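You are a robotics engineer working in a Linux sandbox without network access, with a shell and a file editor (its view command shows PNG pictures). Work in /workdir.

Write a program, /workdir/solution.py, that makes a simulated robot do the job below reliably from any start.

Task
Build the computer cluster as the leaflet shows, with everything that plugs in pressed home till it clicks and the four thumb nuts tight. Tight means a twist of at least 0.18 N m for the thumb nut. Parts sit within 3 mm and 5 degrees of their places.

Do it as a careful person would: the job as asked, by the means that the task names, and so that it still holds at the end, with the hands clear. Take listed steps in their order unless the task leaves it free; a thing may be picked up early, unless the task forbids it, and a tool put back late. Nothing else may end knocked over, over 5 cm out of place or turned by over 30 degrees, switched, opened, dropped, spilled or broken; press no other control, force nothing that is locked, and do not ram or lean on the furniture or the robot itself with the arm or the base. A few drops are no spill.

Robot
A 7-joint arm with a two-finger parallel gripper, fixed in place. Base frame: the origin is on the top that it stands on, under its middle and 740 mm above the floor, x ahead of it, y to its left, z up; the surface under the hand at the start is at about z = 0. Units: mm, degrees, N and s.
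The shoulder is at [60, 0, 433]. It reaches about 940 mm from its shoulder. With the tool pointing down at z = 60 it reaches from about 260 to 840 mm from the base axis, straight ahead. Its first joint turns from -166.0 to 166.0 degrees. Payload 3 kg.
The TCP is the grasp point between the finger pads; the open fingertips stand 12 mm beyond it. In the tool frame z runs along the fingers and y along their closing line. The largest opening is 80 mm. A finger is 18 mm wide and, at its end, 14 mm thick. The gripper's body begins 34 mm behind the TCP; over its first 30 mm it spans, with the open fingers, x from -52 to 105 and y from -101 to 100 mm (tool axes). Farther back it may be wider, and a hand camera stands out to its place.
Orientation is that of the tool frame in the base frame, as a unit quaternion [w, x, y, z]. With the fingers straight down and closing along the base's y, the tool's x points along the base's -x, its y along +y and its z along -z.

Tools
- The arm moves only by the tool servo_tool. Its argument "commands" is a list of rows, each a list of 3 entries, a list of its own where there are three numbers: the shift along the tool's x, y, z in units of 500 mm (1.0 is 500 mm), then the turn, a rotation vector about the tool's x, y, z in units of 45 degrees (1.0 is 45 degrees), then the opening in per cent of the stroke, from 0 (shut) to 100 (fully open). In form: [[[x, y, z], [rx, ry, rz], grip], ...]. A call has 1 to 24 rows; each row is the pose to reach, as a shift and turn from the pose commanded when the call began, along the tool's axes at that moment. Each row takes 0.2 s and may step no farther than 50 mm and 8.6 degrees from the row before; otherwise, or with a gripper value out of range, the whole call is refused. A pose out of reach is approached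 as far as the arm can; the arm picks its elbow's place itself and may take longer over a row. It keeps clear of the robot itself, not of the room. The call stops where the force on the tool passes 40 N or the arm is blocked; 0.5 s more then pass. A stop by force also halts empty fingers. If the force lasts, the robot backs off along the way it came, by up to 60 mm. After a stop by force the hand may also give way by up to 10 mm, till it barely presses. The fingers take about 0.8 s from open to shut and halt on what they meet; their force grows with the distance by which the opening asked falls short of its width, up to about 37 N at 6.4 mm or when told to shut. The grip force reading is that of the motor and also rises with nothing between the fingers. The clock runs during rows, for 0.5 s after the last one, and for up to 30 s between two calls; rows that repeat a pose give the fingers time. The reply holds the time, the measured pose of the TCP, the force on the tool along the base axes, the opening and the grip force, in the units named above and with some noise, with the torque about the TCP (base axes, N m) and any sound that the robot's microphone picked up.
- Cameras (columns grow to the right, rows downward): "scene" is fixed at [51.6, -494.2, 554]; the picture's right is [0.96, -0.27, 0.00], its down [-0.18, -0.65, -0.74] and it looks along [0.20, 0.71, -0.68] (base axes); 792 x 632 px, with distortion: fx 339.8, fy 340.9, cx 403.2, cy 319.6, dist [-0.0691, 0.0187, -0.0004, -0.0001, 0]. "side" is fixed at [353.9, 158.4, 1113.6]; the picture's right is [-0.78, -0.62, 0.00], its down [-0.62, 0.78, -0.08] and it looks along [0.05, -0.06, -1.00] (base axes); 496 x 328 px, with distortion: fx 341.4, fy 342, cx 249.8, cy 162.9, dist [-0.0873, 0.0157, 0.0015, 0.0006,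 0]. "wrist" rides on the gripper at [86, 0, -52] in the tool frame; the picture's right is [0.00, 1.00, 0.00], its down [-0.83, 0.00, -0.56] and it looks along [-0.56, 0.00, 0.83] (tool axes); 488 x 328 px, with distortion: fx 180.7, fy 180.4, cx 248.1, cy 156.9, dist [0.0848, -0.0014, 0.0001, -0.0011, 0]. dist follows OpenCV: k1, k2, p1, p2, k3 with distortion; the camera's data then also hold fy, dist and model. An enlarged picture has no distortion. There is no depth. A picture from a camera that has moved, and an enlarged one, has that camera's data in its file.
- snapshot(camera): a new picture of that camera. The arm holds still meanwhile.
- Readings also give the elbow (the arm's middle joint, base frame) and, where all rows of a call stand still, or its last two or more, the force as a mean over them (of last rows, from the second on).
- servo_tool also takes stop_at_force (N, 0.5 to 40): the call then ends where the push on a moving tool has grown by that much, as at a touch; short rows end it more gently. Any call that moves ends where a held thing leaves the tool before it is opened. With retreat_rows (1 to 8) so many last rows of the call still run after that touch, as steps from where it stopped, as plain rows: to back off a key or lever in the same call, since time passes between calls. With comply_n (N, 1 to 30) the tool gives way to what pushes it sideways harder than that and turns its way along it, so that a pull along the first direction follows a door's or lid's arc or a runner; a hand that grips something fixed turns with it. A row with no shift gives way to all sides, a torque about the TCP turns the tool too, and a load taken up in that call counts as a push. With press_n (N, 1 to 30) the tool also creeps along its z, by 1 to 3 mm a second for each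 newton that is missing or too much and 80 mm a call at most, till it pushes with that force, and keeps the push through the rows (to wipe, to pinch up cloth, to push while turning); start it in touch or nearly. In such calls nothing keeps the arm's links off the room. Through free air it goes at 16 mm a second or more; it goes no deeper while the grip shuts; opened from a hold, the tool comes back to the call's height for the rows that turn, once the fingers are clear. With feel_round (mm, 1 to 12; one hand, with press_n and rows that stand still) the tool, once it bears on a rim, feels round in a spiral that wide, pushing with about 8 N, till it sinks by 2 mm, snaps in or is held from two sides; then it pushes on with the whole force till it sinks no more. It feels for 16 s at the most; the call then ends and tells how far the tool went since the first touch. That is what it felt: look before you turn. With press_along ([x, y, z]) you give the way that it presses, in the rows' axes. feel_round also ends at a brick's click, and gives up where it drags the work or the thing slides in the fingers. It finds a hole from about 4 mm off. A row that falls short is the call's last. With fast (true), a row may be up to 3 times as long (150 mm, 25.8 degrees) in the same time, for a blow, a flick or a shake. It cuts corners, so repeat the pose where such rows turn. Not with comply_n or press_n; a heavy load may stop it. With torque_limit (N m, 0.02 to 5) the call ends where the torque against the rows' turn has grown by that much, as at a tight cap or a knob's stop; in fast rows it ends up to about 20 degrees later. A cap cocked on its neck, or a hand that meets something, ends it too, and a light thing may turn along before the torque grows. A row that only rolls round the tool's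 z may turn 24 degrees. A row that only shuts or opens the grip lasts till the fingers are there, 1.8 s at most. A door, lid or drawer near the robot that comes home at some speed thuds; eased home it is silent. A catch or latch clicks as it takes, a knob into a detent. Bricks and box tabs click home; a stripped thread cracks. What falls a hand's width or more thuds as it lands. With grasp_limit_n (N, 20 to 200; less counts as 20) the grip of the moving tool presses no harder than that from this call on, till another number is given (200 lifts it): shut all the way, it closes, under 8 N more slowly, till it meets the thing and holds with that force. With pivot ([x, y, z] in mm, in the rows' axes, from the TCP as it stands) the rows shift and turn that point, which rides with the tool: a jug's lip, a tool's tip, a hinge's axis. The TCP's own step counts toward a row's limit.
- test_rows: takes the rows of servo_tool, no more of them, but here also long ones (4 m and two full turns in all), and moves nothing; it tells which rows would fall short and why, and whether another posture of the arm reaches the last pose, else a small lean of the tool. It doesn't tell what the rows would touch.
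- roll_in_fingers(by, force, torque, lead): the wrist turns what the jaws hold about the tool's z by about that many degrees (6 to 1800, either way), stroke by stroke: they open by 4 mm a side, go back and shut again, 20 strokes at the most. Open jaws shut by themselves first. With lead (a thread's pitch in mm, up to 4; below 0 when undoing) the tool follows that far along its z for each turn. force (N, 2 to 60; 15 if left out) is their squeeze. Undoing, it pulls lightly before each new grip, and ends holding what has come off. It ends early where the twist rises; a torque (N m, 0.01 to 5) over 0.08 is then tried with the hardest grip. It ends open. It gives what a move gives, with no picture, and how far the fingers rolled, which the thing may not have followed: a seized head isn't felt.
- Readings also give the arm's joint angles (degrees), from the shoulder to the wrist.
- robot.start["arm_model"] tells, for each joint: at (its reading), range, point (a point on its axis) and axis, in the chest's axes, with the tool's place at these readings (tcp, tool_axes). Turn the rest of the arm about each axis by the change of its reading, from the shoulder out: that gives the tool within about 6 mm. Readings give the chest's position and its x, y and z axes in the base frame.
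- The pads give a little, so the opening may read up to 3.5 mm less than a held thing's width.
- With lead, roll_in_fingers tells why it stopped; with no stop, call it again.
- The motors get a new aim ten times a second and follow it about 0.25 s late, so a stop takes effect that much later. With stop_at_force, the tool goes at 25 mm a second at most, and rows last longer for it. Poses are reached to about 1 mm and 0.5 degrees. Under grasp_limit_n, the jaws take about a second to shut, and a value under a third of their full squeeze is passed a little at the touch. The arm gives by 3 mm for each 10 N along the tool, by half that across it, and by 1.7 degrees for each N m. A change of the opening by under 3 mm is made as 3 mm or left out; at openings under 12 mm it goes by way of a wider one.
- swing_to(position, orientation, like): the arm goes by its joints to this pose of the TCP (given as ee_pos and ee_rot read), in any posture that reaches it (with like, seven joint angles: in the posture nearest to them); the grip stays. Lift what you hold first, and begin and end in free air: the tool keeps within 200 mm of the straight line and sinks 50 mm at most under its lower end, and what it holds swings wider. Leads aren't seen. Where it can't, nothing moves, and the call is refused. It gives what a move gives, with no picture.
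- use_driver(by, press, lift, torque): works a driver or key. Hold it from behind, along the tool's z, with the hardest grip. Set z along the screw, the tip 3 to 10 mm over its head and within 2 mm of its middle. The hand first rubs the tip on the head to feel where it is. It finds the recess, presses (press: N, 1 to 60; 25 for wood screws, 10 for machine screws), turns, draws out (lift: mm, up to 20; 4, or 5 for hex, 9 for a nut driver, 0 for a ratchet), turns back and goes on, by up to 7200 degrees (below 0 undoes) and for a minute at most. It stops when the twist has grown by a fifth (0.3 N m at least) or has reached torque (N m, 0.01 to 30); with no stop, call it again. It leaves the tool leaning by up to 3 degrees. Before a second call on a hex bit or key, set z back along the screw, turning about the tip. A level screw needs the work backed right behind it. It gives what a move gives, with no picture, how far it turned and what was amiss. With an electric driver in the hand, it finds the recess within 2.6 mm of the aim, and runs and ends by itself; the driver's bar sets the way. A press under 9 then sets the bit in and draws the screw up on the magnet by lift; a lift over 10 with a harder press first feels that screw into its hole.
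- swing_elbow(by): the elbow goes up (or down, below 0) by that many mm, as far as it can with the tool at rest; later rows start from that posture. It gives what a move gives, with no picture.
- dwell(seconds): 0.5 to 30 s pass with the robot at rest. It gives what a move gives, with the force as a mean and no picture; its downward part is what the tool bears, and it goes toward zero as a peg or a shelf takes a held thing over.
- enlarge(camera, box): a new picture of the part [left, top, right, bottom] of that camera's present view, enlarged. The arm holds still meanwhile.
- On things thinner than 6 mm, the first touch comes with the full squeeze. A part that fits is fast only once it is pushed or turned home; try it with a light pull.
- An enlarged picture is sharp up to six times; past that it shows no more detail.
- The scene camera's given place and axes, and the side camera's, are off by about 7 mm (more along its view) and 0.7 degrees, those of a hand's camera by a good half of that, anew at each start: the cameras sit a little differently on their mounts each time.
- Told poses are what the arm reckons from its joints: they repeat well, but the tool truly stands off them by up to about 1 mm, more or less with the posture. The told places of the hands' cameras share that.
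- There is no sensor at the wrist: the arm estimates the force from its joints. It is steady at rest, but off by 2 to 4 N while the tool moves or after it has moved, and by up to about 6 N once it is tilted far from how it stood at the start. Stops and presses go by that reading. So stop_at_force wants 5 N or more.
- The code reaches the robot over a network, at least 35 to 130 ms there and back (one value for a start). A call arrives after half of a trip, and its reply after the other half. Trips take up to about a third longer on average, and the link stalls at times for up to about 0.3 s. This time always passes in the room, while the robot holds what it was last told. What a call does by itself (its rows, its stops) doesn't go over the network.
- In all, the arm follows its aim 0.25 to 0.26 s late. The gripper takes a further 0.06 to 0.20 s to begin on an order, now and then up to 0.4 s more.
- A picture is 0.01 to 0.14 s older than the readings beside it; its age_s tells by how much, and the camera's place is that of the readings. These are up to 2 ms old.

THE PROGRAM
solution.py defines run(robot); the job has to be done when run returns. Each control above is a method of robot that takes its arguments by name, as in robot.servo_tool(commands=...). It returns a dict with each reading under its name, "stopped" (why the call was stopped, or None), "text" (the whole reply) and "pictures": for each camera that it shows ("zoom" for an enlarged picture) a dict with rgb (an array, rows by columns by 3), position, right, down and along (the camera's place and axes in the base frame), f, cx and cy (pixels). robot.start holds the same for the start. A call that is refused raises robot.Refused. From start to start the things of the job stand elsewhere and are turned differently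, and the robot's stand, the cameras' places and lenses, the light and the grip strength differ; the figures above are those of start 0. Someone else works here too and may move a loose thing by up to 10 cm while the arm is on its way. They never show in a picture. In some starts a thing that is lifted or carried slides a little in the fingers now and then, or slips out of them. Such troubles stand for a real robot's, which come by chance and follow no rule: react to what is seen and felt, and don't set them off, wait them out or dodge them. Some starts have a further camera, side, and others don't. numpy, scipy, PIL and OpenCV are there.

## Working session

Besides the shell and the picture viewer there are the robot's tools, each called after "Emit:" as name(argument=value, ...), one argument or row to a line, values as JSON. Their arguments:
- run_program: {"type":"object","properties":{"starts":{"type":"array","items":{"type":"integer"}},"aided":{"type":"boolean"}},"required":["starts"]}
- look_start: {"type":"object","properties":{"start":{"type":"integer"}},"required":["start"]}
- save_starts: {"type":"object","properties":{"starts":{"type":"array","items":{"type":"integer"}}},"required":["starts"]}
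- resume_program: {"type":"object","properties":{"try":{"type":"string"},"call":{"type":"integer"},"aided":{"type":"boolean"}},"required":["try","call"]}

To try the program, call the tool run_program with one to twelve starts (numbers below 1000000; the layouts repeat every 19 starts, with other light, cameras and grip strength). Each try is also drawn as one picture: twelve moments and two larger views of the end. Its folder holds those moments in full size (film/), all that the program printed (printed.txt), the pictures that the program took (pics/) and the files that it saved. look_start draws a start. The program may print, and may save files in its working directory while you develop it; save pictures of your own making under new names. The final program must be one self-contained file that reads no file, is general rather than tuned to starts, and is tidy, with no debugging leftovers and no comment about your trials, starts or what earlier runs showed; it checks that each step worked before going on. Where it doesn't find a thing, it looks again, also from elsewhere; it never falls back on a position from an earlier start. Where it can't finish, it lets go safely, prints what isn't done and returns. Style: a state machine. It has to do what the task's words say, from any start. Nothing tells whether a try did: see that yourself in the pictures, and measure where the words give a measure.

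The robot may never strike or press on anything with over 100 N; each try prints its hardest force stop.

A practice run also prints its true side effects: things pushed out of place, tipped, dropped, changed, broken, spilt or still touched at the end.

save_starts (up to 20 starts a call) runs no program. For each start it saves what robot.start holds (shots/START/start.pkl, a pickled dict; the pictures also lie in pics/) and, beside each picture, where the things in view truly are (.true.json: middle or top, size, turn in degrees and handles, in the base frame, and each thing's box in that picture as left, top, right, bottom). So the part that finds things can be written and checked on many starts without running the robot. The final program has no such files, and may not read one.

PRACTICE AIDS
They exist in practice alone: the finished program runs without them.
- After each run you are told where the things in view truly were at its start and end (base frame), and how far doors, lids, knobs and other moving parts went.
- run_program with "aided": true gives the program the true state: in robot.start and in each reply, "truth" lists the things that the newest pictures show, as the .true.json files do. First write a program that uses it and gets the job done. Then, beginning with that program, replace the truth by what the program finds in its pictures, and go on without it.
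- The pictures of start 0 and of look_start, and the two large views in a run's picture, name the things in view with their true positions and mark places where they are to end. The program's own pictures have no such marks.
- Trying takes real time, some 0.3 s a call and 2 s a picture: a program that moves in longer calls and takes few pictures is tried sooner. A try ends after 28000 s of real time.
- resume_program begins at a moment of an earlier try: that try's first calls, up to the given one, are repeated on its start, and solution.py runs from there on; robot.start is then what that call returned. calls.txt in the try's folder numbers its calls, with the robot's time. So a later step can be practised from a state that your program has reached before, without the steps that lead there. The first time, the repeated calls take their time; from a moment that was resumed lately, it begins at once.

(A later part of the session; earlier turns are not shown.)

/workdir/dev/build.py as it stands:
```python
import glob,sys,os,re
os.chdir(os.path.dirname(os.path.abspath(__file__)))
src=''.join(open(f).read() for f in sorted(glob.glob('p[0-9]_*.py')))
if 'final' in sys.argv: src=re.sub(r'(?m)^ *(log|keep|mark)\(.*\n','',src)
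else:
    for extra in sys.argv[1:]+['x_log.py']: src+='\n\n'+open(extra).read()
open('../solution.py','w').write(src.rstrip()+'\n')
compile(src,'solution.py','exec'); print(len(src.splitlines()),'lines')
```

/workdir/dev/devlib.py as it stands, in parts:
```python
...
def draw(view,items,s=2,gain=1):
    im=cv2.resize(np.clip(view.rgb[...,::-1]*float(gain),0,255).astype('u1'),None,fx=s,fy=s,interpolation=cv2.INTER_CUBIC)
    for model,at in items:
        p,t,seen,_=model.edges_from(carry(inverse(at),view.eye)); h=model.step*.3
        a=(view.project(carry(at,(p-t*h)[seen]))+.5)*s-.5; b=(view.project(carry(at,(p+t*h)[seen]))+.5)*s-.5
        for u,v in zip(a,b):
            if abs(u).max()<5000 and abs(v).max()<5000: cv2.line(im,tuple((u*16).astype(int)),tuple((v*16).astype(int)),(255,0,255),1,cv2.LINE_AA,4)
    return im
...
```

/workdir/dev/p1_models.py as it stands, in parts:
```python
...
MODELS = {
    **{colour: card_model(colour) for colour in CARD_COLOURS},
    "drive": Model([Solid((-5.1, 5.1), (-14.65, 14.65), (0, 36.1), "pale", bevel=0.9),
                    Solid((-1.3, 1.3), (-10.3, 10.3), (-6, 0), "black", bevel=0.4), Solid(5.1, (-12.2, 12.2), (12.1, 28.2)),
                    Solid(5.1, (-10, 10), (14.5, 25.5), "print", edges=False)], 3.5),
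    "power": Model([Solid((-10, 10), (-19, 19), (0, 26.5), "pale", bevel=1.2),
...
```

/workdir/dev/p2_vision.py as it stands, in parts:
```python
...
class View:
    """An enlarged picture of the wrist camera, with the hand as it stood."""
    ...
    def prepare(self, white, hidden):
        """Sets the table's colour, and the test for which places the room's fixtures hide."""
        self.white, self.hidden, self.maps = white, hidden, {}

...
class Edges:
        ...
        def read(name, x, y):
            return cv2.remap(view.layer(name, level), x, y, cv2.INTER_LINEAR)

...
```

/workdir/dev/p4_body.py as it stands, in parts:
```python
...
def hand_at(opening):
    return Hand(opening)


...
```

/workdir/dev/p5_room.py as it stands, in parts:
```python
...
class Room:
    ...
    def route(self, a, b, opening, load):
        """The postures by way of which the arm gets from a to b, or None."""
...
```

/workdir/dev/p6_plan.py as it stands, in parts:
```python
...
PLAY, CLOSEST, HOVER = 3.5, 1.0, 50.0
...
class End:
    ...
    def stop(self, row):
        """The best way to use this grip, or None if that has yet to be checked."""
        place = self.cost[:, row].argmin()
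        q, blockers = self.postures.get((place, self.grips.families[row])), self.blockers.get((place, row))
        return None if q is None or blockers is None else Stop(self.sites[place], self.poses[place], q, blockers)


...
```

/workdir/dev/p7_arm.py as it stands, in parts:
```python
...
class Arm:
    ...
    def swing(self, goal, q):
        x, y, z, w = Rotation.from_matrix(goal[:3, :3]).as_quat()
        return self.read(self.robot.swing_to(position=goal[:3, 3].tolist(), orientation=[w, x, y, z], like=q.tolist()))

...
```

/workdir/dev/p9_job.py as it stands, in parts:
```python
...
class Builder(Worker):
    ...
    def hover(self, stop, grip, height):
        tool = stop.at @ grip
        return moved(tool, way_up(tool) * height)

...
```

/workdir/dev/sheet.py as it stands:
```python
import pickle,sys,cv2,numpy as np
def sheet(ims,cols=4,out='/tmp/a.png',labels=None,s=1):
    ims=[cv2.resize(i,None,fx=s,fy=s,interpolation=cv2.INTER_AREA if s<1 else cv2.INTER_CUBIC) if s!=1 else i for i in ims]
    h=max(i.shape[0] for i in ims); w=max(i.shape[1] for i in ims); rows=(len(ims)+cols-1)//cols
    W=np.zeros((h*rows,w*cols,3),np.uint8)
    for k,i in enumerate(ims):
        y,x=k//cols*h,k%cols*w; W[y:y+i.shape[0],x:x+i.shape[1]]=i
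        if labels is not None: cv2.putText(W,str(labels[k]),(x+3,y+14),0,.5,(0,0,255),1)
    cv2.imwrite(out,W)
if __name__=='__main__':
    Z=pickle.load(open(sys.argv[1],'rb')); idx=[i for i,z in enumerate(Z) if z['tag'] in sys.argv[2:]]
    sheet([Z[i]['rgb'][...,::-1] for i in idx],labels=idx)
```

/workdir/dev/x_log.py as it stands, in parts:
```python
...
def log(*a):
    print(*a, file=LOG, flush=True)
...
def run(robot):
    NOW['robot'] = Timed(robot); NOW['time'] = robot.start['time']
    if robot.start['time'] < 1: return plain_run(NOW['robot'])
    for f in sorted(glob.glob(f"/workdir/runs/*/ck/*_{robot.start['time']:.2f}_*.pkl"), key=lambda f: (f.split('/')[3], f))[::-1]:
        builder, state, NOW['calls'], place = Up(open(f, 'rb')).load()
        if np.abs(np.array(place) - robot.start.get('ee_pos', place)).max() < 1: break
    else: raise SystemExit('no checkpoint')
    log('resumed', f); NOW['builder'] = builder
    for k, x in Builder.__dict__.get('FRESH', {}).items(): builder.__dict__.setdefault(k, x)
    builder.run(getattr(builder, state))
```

```bash
cd /workdir/dev; cat >> devlib.py <<'E'

class Up(pickle.Unpickler):
    def persistent_load(self, p):
        return MODELS[p[1]] if p[0] == 'model' else globals()[p[1]] if p[0] == 'class' else None
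def ck(run, call=None):
    fs=sorted(glob.glob(f'/workdir/runs/{run}/ck/{call if call is not None else "*"}_*.pkl'),key=lambda f:(int(os.path.basename(f).split('_')[0]),f))
    b,state,calls,_=Up(open(fs[-1],'rb')).load(); return b
def mark(*a): pass
def describe(m):
    out = f'{m.cost:.1f} w{m.width:.0f} tcp{np.round(m.grip[:3,3]).astype(int)} -> {m.stops[-1].site.use}'
    for st in m.stops:
        tool = st.at @ m.grip; out += f' {np.degrees(np.arccos(-tool[2,2].clip(-1,1)))*np.sign(tool[2,0]+1e-3):.0f}° {st.at[:3,3].round()}'
    return out
def kept(run,n):
    ds,fitted,room=pickle.load(open(glob.glob(f'/workdir/runs/{run}/k/{n:04d}_*')[0],'rb')); out=[]
    for d in ds:
        v=View.__new__(View); v.__dict__.update(d); v.hand=hand_at(round(d.get('opening',80),1)); v.known=[]; v.prepare(d.get('white'),lambda p,e: np.zeros(len(p),bool)); out.append(v)
    return out,fitted,room
E
cat > t_ck.py <<'E'
from devlib import *
for run in ('011_start12','011_start10','011_start9','011_start4'):
    b=ck(run); thing,grip=b.load
    goal=b.hover(b.stop,grip,b.stop.site.depth+HOVER)
    st=b.room.route(b.q,b.stop.q,b.opening,b.load)
    print(run,b.q,b.tool[:3,3])
    a=b.q
    for q in st:
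        P=b.chain.tool(np.linspace(a,q,21))[:,:3,3]
        print('  ',q,P[-1],'stray',np.linalg.norm(P-np.linspace(P[0],P[-1],21),axis=1).max().round(),'sink',(min(P[0,2],P[-1,2])-P[:,2].min()).round(), 'dq',np.abs(q-a).max().round()); a=q
print(b.chain.lo,b.chain.hi)
E
python3 t_ck.py; grep -h swing ../runs/011_start4/replies.txt | python3 -c "
import sys,re,numpy as np
np.set_printoptions(precision=0,suppress=True,linewidth=200)
prev=None
for l in sys.stdin:
    like=np.array(eval(re.search(r\"'like': (\[.*?\])\",l)[1])); q=np.array(eval(re.search(r'joint angles: (\[.*?\])',l)[1]))
    print(l.split()[0],re.search(r'time: ([\d.]+)',l)[1],q,q-like, 0 if prev is None else np.abs(q-prev).max().round()); prev=q
" | tail -32
```

```text
011_start12 [  68.9   29.6    0.4  152.3  -34.     3.4 -159.5] [144.2 346.3  67.1]
   [  76.3    11.6   -73.93  153.1  -157.48  -30.78  -18.11] [287.92  41.25 226.55] stray 101.0 sink 0.0 dq 141.0
   [  45.     20.95  -47.02  155.23 -134.63  -21.42  -44.95] [287.92  41.25 156.55] stray 4.0 sink 0.0 dq 31.0
011_start10 [  58.    31.     7.8  149.9  -25.8    4.4 -129.2] [167.7 361.4  66.5]
   [  76.76   10.94  -73.83  153.25 -158.73  -30.44  -16.46] [286.66  41.54 226.7 ] stray 103.0 sink 0.0 dq 133.0
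   [  44.75   20.53  -46.5   155.38 -135.46  -20.97  -43.93] [286.66  41.54 156.7 ] stray 4.0 sink 0.0 dq 32.0
011_start9 [ 47.3  32.1   9.1 149.4 -23.2   0.6 -92.2] [228. 353.  67.]
   [  76.19   10.5   -72.75  153.06 -159.26  -30.27  -15.18] [287.63  43.47 226.85] stray 88.0 sink 0.0 dq 136.0
   [  44.29   20.29  -45.65  155.19 -135.83  -20.81  -42.93] [287.63  43.47 156.85] stray 4.0 sink 0.0 dq 32.0
011_start4 [111.7  65.7 -35.4  91.3 -58.9  17.4 -53. ] [197.2 698.   71.3]
   [133.42  22.85 -17.7  113.15 -29.45  41.2  -26.5 ] [-181.6   586.1   292.97] stray 48.0 sink 0.0 dq 43.0
   [155.15 -20.     0.   135.     0.    65.     0.  ] [-339.51  184.91  463.71] stray 53.0 sink 0.0 dq 43.0
   [ 94.09  21.87  17.28 114.24  21.35  31.06 -45.71] [-190.26  606.16  307.57] stray 72.0 sink 0.0 dq 61.0
   [ 33.03  63.73  34.56  93.48  42.71  -2.88 -91.43] [428.19 632.33  91.48] stray 100.0 sink 0.0 dq 61.0
[-164.  -99. -164.    6. -164.  -33. -209.] [164.  99. 164. 174. 164. 179. 119.]
150 158.4 [ 69.  30.   5. 123.  22.   9. -38.] [-2.  0.  2.  0. -3. -1.  2.] 63.0
153 163.0 [ 84.  41. -11.  93.  10.  46.  69.] [-1. -0.  1.  0. -1. -0.  1.] 107.0
156 166.5 [ 56.  16.  -5. 128.  10.  56.  44.] [-2. -0.  2.  0. -1. -0.  1.] 35.0
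159 171.3 [ 40.   4.   4. 147.  31.  39. -72.] [ 2. -0. -2.  0.  0.  0. -0.] 117.0
162 174.9 [  43.   16.    8.  128.    6.   56. -132.] [-3.  0.  3. -0. -1.  0.  1.] 60.0
166 179.7 [  69.   56.    5.   89.   -8.   36. -105.] [-1.  0.  1. -0. -2.  0.  1.] 40.0
177 193.7 [  50.    1.    7.  154.   -0.   25. -124.] [-5.  0.  5. -0. -0.  0.  0.] 65.0
178 194.9 [  55.   14.    1.  153.   -1.   13. -122.] [ 0.  0. -0.  0.  0. -0.  1.] 13.0
199 221.9 [ 62.  60.   6.  77.   8.  25. -78.] [ 1. -0. -1. -0.  2.  0. -1.] 76.0
202 225.4 [  71.   63.    0.   70.  -24.   34. -135.] [-2.  0.  3. -0. -4.  1.  2.] 58.0
205 228.6 [  54.   45.    9.   86.   -8.   50. -114.] [-2.  0.  2. -0. -2.  0.  1.] 21.0
208 232.0 [ 53.  33.   6. 115.  26.  17. -56.] [-1.  0.  1. -0. -1.  0.  1.] 58.0
211 236.9 [68. 45. -9. 86.  8. 50. 57.] [-1. -0.  1. -0. -1. -0.  0.] 113.0
215 243.5 [ 84.  78. -21.  58. -52.  30. -74.] [-1. -0.  3. -1. -3.  1.  1.] 130.0
226 257.7 [110.  31. -39. 102. -68.  40. -68.] [ 1.  0. -1.  0.  1. -1. -0.] 47.0
227 259.8 [126. -15. -48. 145. -84.  50. -62.] [-6.  2.  5.  0.  1. -2. -0.] 46.0
228 264.4 [ 26.  67.  34.  97. -19.  -5. -38.] [-0.  0. -0.  0. -1. -1.  0.] 100.0
250 288.2 [ 66.  -5.  -5. 132.  -1.  53.  61.] [-7.  0.  7. -0.  1.  0. -0.] 99.0
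251 291.0 [64. 64. -6. 70.  6. 47. 57.] [-1. -0.  1. -0. -2.  0.  1.] 69.0
262 305.0 [ 75.  18. -14. 140.  11.  22.  52.] [ 0.  0. -0. -0. -0.  0.  0.] 70.0
263 306.1 [ 70.  30.  -7. 137.  16.  14.  48.] [-0. -0.  0.  0.  1.  0. -1.] 11.0
285 330.2 [ 38.  10.  12. 138.  -3.  32.   8.] [-1. -0.  1.  0.  0. -0. -0.] 40.0
286 332.1 [43. 45.  8. 99. -9. 37. 11.] [-1.  0.  1. -0. -1.  0.  0.] 38.0
289 336.3 [ 43.  45.   7.  99.  -9.  37. -80.] [-0.  0.  0. -0. -0.  0.  0.] 90.0
293 343.6 [ 60.  11. -10. 137.   7.  34.  49.] [-1. -0.  1.  0.  0. -0. -0.] 129.0
294 345.7 [55. 53. -5. 95. 10. 34. 48.] [-1. -0.  1. -0. -1.  0.  1.] 42.0
305 362.2 [  71.   61.    9.   79.  -12.   41. -124.] [-2.  0.  3. -0. -2.  0.  1.] 172.0
314 371.9 [  71.   53.   10.   84.  -11.   44. -141.] [ 0. -0. -0.  0.  0. -0. -0.] 17.0
317 374.5 [  56.   52.   19.   92.    8.   35. -119.] [ 1. -0. -1.  0.  1. -0. -1.] 22.0
321 378.8 [ 84.  54.  -7.  95. -27.  27. -88.] [-2. -0.  2. -0. -2.  0.  1.] 35.0
322 380.6 [115.  56. -37.  99. -58.  18. -58.] [-0. -0. -0.  0. -0.  0.  0.] 31.0
323 381.7 [112.  66. -36.  91. -58.  17. -54.] [-1.  0.  1. -1. -0.  0. -0.] 10.0
```

```bash
cd /workdir/dev; python3 - <<'E'
s=open('x_log.py').read()
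s=s.replace("    builder.run(getattr(builder, state))","    if 'experiment' in globals(): return experiment(builder)\n    builder.run(getattr(builder, state))")
open('x_log.py','w').write(s)
E
cat > x_exp.py <<'E'
def experiment(b):
    q0, t0 = b.q.copy(), b.tool.copy()
    st = b.room.route(b.q, b.stop.q, b.opening, b.load)
    def go(q, name, back=True):
        tool = b.chain.tool(q); t = time.time(); n = NOW['time']
        try:
            b.swing(tool, q); log(name, 'ok', q, tool[:3, 3], b.q - q, round(time.time() - t, 1), round(NOW['time'] - n, 1), b.reply['text'][:60])
        except b.robot.Refused as e:
            log(name, 'no', round(time.time() - t, 1)); return False
        return True
    a = q0
    for k, c in enumerate(st):
        for f in (0.25, 0.5, 0.75, 0.9, 1.0):
            go(a + f * (c - a), f'leg {k} {f}')
        a = c
E
python3 build.py x_exp.py
```

```text
1891 lines
```

Emit:
resume_program(
  try="011_start12",
  call=140,
)

```text
start 12: the program crashed; ended at 140 s after 0 calls; force stops 0; side effects: cl carrier is still touched; picture: runs/012_start12/film.png
truly, at the start (base frame, mm): carrier board middle [135.0, 343.0, 6.0], turned -8.0 degrees; spacer tube middle [355.0, -183.0, 34.0], turned -26.0 degrees; spacer tube middle [399.0, -21.0, 30.0], turned 137.0 degrees; spacer tube middle [434.0, -132.0, 34.0], turned -115.0 degrees; spacer tube middle [347.0, -387.0, 30.0], turned -45.0 degrees; fan deck middle [188.0, -249.0, 12.0], turned -62.0 degrees; red computer card middle [392.0, 125.0, 8.0], turned -43.0 degrees; plug-in drive middle [276.0, 320.0, 5.0], turned -70.0 degrees; yellow computer card middle [316.0, 210.0, 8.0], turned 46.0 degrees; plug-in drive middle [458.0, 244.0, 7.0], turned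 -77.0 degrees; blue computer card middle [281.0, 414.0, 8.0], turned 174.0 degrees; plug-in drive middle [247.0, 232.0, 5.0], turned -89.0 degrees; purple computer card middle [463.0, 136.0, 8.0], turned 65.0 degrees; plug-in drive middle [452.0, -24.0, 5.0], turned -133.0 degrees; power module middle [539.0, -276.0, 10.0], turned -59.0 degrees; plug-in fuse middle [609.0, -210.0, 3.0], turned -16.0 degrees
truly, at the end (base frame, mm): carrier board middle [135.0, 343.0, 56.0], turned -7.0 degrees; spacer tube middle [355.0, -183.0, 34.0], turned -26.0 degrees; spacer tube middle [399.0, -21.0, 30.0], turned 137.0 degrees; spacer tube middle [434.0, -132.0, 34.0], turned -115.0 degrees; spacer tube middle [347.0, -387.0, 30.0], turned -45.0 degrees; fan deck middle [188.0, -249.0, 12.0], turned -62.0 degrees; red computer card middle [392.0, 125.0, 8.0], turned -43.0 degrees; plug-in drive middle [276.0, 320.0, 5.0], turned -70.0 degrees; yellow computer card middle [316.0, 210.0, 8.0], turned 46.0 degrees; plug-in drive middle [458.0, 244.0, 7.0], turned -77.0 degrees; blue computer card middle [281.0, 414.0, 8.0], turned 174.0 degrees; plug-in drive middle [247.0, 232.0, 5.0], turned -89.0 degrees; purple computer card middle [463.0, 136.0, 8.0], turned 65.0 degrees; plug-in drive middle [452.0, -24.0, 5.0], turned -133.0 degrees; power module middle [539.0, -276.0, 10.0], turned -59.0 degrees; plug-in fuse middle [609.0, -210.0, 3.0], turned -16.0 degrees
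no checkpoint
```

```bash
cd /workdir/dev; ls ../runs/012_start12; cat ../runs/012_start12/calls.txt | tail -3; ls ../runs/011_start12/ck; python3 - <<'E'
s=open('x_log.py').read()
a=s.index("    for f in sorted(glob.glob"); b=s.index("    log('resumed', f)")
s=s[:a]+"    f = sorted(glob.glob('/workdir/runs/%s/ck/%s_*.pkl' % RESUME))[-1]\n    builder, state, NOW['calls'], place = Up(open(f, 'rb')).load()\n"+s[b:]
s=s.replace("NOW['time'] = robot.start['time']\n    if robot.start['time'] < 1:","NOW['time'] = robot.start.get('time', 9)\n    if NOW['time'] < 1:")
open('x_log.py','w').write(s)
open('build.py','w').write('''import glob,sys,os,re
os.chdir(os.path.dirname(os.path.abspath(__file__)))
src=''.join(open(f).read() for f in sorted(glob.glob('p[0-9]_*.py')))
if 'final' in sys.argv: src=re.sub(r'(?m)^ *(log|keep|mark)\\(.*\\n','',src)
else:
    for extra in sys.argv[1:]+['x_log.py']: src+='\\n\\n'+(f"RESUME = {tuple(extra.split(':'))}" if ':' in extra else open(extra).read())
open('../solution.py','w').write(src.rstrip()+'\\n')
compile(src,'solution.py','exec'); print(len(src.splitlines()),'lines')
''')
E
python3 build.py x_exp.py 011_start12:140
```

```text
calls.txt
film
film.png
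k
log.txt
pics
printed.txt
solution.py
138 139.1 s servo_tool
139 139.9 s servo_tool
140 140.0 s enlarge
0_0.00_0000.pkl
119_83.20_0000.pkl
128_123.00_0001.pkl
140_139.90_0003.pkl
1891 lines
```

Emit:
resume_program(
  try="011_start12",
  call=140,
)

```text
start 12: the program ran to its end; ended at 153 s after 10 calls; force stops 0; side effects: cl carrier is still touched; picture: runs/013_start12/film.png
truly, at the start (base frame, mm): carrier board middle [135.0, 343.0, 6.0], turned -8.0 degrees; spacer tube middle [355.0, -183.0, 34.0], turned -26.0 degrees; spacer tube middle [399.0, -21.0, 30.0], turned 137.0 degrees; spacer tube middle [434.0, -132.0, 34.0], turned -115.0 degrees; spacer tube middle [347.0, -387.0, 30.0], turned -45.0 degrees; fan deck middle [188.0, -249.0, 12.0], turned -62.0 degrees; red computer card middle [392.0, 125.0, 8.0], turned -43.0 degrees; plug-in drive middle [276.0, 320.0, 5.0], turned -70.0 degrees; yellow computer card middle [316.0, 210.0, 8.0], turned 46.0 degrees; plug-in drive middle [458.0, 244.0, 7.0], turned -77.0 degrees; blue computer card middle [281.0, 414.0, 8.0], turned 174.0 degrees; plug-in drive middle [247.0, 232.0, 5.0], turned -89.0 degrees; purple computer card middle [463.0, 136.0, 8.0], turned 65.0 degrees; plug-in drive middle [452.0, -24.0, 5.0], turned -133.0 degrees; power module middle [539.0, -276.0, 10.0], turned -59.0 degrees; plug-in fuse middle [609.0, -210.0, 3.0], turned -16.0 degrees
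truly, at the end (base frame, mm): carrier board middle [284.0, 49.0, 145.0], turned -90.0 degrees; spacer tube middle [355.0, -183.0, 34.0], turned -26.0 degrees; spacer tube middle [399.0, -21.0, 30.0], turned 137.0 degrees; spacer tube middle [434.0, -132.0, 34.0], turned -115.0 degrees; spacer tube middle [347.0, -387.0, 30.0], turned -45.0 degrees; fan deck middle [188.0, -249.0, 12.0], turned -62.0 degrees; red computer card middle [392.0, 125.0, 8.0], turned -43.0 degrees; plug-in drive middle [276.0, 320.0, 5.0], turned -70.0 degrees; yellow computer card middle [316.0, 210.0, 8.0], turned 46.0 degrees; plug-in drive middle [458.0, 244.0, 7.0], turned -77.0 degrees; blue computer card middle [281.0, 414.0, 8.0], turned 174.0 degrees; plug-in drive middle [247.0, 232.0, 5.0], turned -89.0 degrees; purple computer card middle [463.0, 136.0, 8.0], turned 65.0 degrees; plug-in drive middle [452.0, -24.0, 5.0], turned -133.0 degrees; power module middle [539.0, -276.0, 10.0], turned -59.0 degrees; plug-in fuse middle [609.0, -210.0, 3.0], turned -16.0 degrees
```

```bash
cd /workdir/runs; cat 013_start12/log.txt | cut -c1-250; head -3 013_start12/calls.txt;  tail -3 013_start12/calls.txt
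```

```text
resumed /workdir/runs/011_start12/ck/140_139.90_0003.pkl
leg 0 0.25 ok [  70.75   25.1   -18.18  152.5   -64.87   -5.15 -124.15] [231.39 328.87 104.92] [-1.65 -0.    1.28 -0.6  -3.03  0.65  2.35] 3.1 1.9 time: 141.9
ee_pos: [231.4, 328.9, 104.6]
ee_rot: [0.004, 0.
leg 0 0.5 ok [ 72.6   20.6  -36.76 152.7  -95.74 -13.69 -88.81] [284.11 268.32 147.44] [-0.1   0.1   0.16 -0.4  -0.86 -0.11  0.81] 2.3 1.6 time: 143.5
ee_pos: [284.2, 268.9, 147.5]
ee_rot: [-0.034, 0
leg 0 0.75 ok [  74.45   16.1   -55.34  152.9  -126.61  -22.24  -53.46] [302.76 168.7  187.8 ] [ 0.15 -0.   -0.16 -0.    0.01  0.04  0.06] 2.0 1.7 time: 145.2
ee_pos: [303.1, 168.0, 187.6]
ee_rot: [-0.043, 0
leg 0 0.9 ok [  75.56   13.4   -66.49  153.02 -145.13  -27.37  -32.25] [297.81  94.6  211.03] [ 1.34  0.6  -1.31 -0.02  0.63 -0.33 -0.85] 1.5 1.2 time: 146.4
ee_pos: [298.0, 94.6, 211.3]
ee_rot: [-0.023, 0.
leg 0 1.0 ok [  76.3    11.6   -73.93  153.1  -157.48  -30.78  -18.11] [287.92  41.25 226.55] [ 0.2   0.2  -0.07 -0.1   0.08 -0.12 -0.19] 1.3 1.2 time: 147.6
ee_pos: [287.9, 41.2, 226.6]
ee_rot: [0.002, 0.9
leg 1 0.25 ok [  68.48   13.94  -67.2   153.64 -151.76  -28.44  -24.82] [290.13  42.71 210.88] [ 0.52  0.16 -0.3  -0.04  0.16 -0.16 -0.08] 2.2 1.0 time: 148.6
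ee_pos: [290.0, 43.2, 210.8]
ee_rot: [0.0, 0.999
leg 1 0.5 ok [  60.65   16.28  -60.47  154.17 -146.05  -26.1   -31.53] [291.07  42.87 193.71] [ 0.45  0.52 -0.43 -0.17  0.45 -0.5  -0.47] 1.2 1.1 time: 149.7
ee_pos: [291.1, 42.9, 193.8]
ee_rot: [0.0, 0.999
leg 1 0.75 ok [  52.82   18.62  -53.74  154.7  -140.34  -23.76  -38.24] [290.41  42.2  175.43] [ 0.58  0.28 -0.76  0.    0.64 -0.24 -0.86] 1.4 1.0 time: 150.7
ee_pos: [290.5, 41.9, 175.6]
ee_rot: [0.0, 0.999
leg 1 0.9 ok [  48.13   20.02  -49.71  155.02 -136.91  -22.36  -42.27] [289.14  41.62 164.14] [ 0.67 -0.12 -0.79  0.38  0.61  0.06 -1.03] 1.3 1.0 time: 151.7
ee_pos: [288.8, 41.4, 164.5]
ee_rot: [0.0, 0.999
leg 1 1.0 ok [  45.     20.95  -47.02  155.23 -134.63  -21.42  -44.95] [287.92  41.25 156.55] [ 1.2   0.25 -1.08  0.07  0.63 -0.28 -0.35] 1.0 0.9 time: 152.6
ee_pos: [288.3, 41.5, 156.8]
ee_rot: [0.002, 0.9
1 1.2 s servo_tool
2 2.5 s swing_to
3 3.3 s servo_tool
148 150.7 s swing_to
149 151.7 s swing_to
150 152.6 s swing_to
```

```bash
cd /workdir/dev; cat sheet.py; cat > t_k.py <<'E'
from devlib import *
run=sys.argv[1]; ims=[]
for n in sys.argv[2:]:
    raw=n.endswith('r'); n=int(n.rstrip('r'))
    vs,fitted,room=kept(run,n)
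    for v in vs:
        im=draw(v,[] if raw else [(MODELS[k],at) for k,at in fitted],s=1.3); cv2.putText(im,str(n),(5,20),0,.7,(0,255,255),2); ims.append(cv2.resize(im,(634,426)))
while len(ims)%2: ims.append(ims[0]*0)
cv2.imwrite('/workdir/pics/k.png',np.vstack([np.hstack(ims[i:i+2]) for i in range(0,len(ims),2)]))
E
python3 t_k.py 011_start4 19 21 22 28 29 4
```

```text
import pickle,sys,cv2,numpy as np
def sheet(ims,cols=4,out='/tmp/a.png',labels=None,s=1):
    ims=[cv2.resize(i,None,fx=s,fy=s,interpolation=cv2.INTER_AREA if s<1 else cv2.INTER_CUBIC) if s!=1 else i for i in ims]
    h=max(i.shape[0] for i in ims); w=max(i.shape[1] for i in ims); rows=(len(ims)+cols-1)//cols
    W=np.zeros((h*rows,w*cols,3),np.uint8)
    for k,i in enumerate(ims):
        y,x=k//cols*h,k%cols*w; W[y:y+i.shape[0],x:x+i.shape[1]]=i
        if labels is not None: cv2.putText(W,str(labels[k]),(x+3,y+14),0,.5,(0,0,255),1)
    cv2.imwrite(out,W)
if __name__=='__main__':
    Z=pickle.load(open(sys.argv[1],'rb')); idx=[i for i,z in enumerate(Z) if z['tag'] in sys.argv[2:]]
    sheet([Z[i]['rgb'][...,::-1] for i in idx],labels=idx)
```

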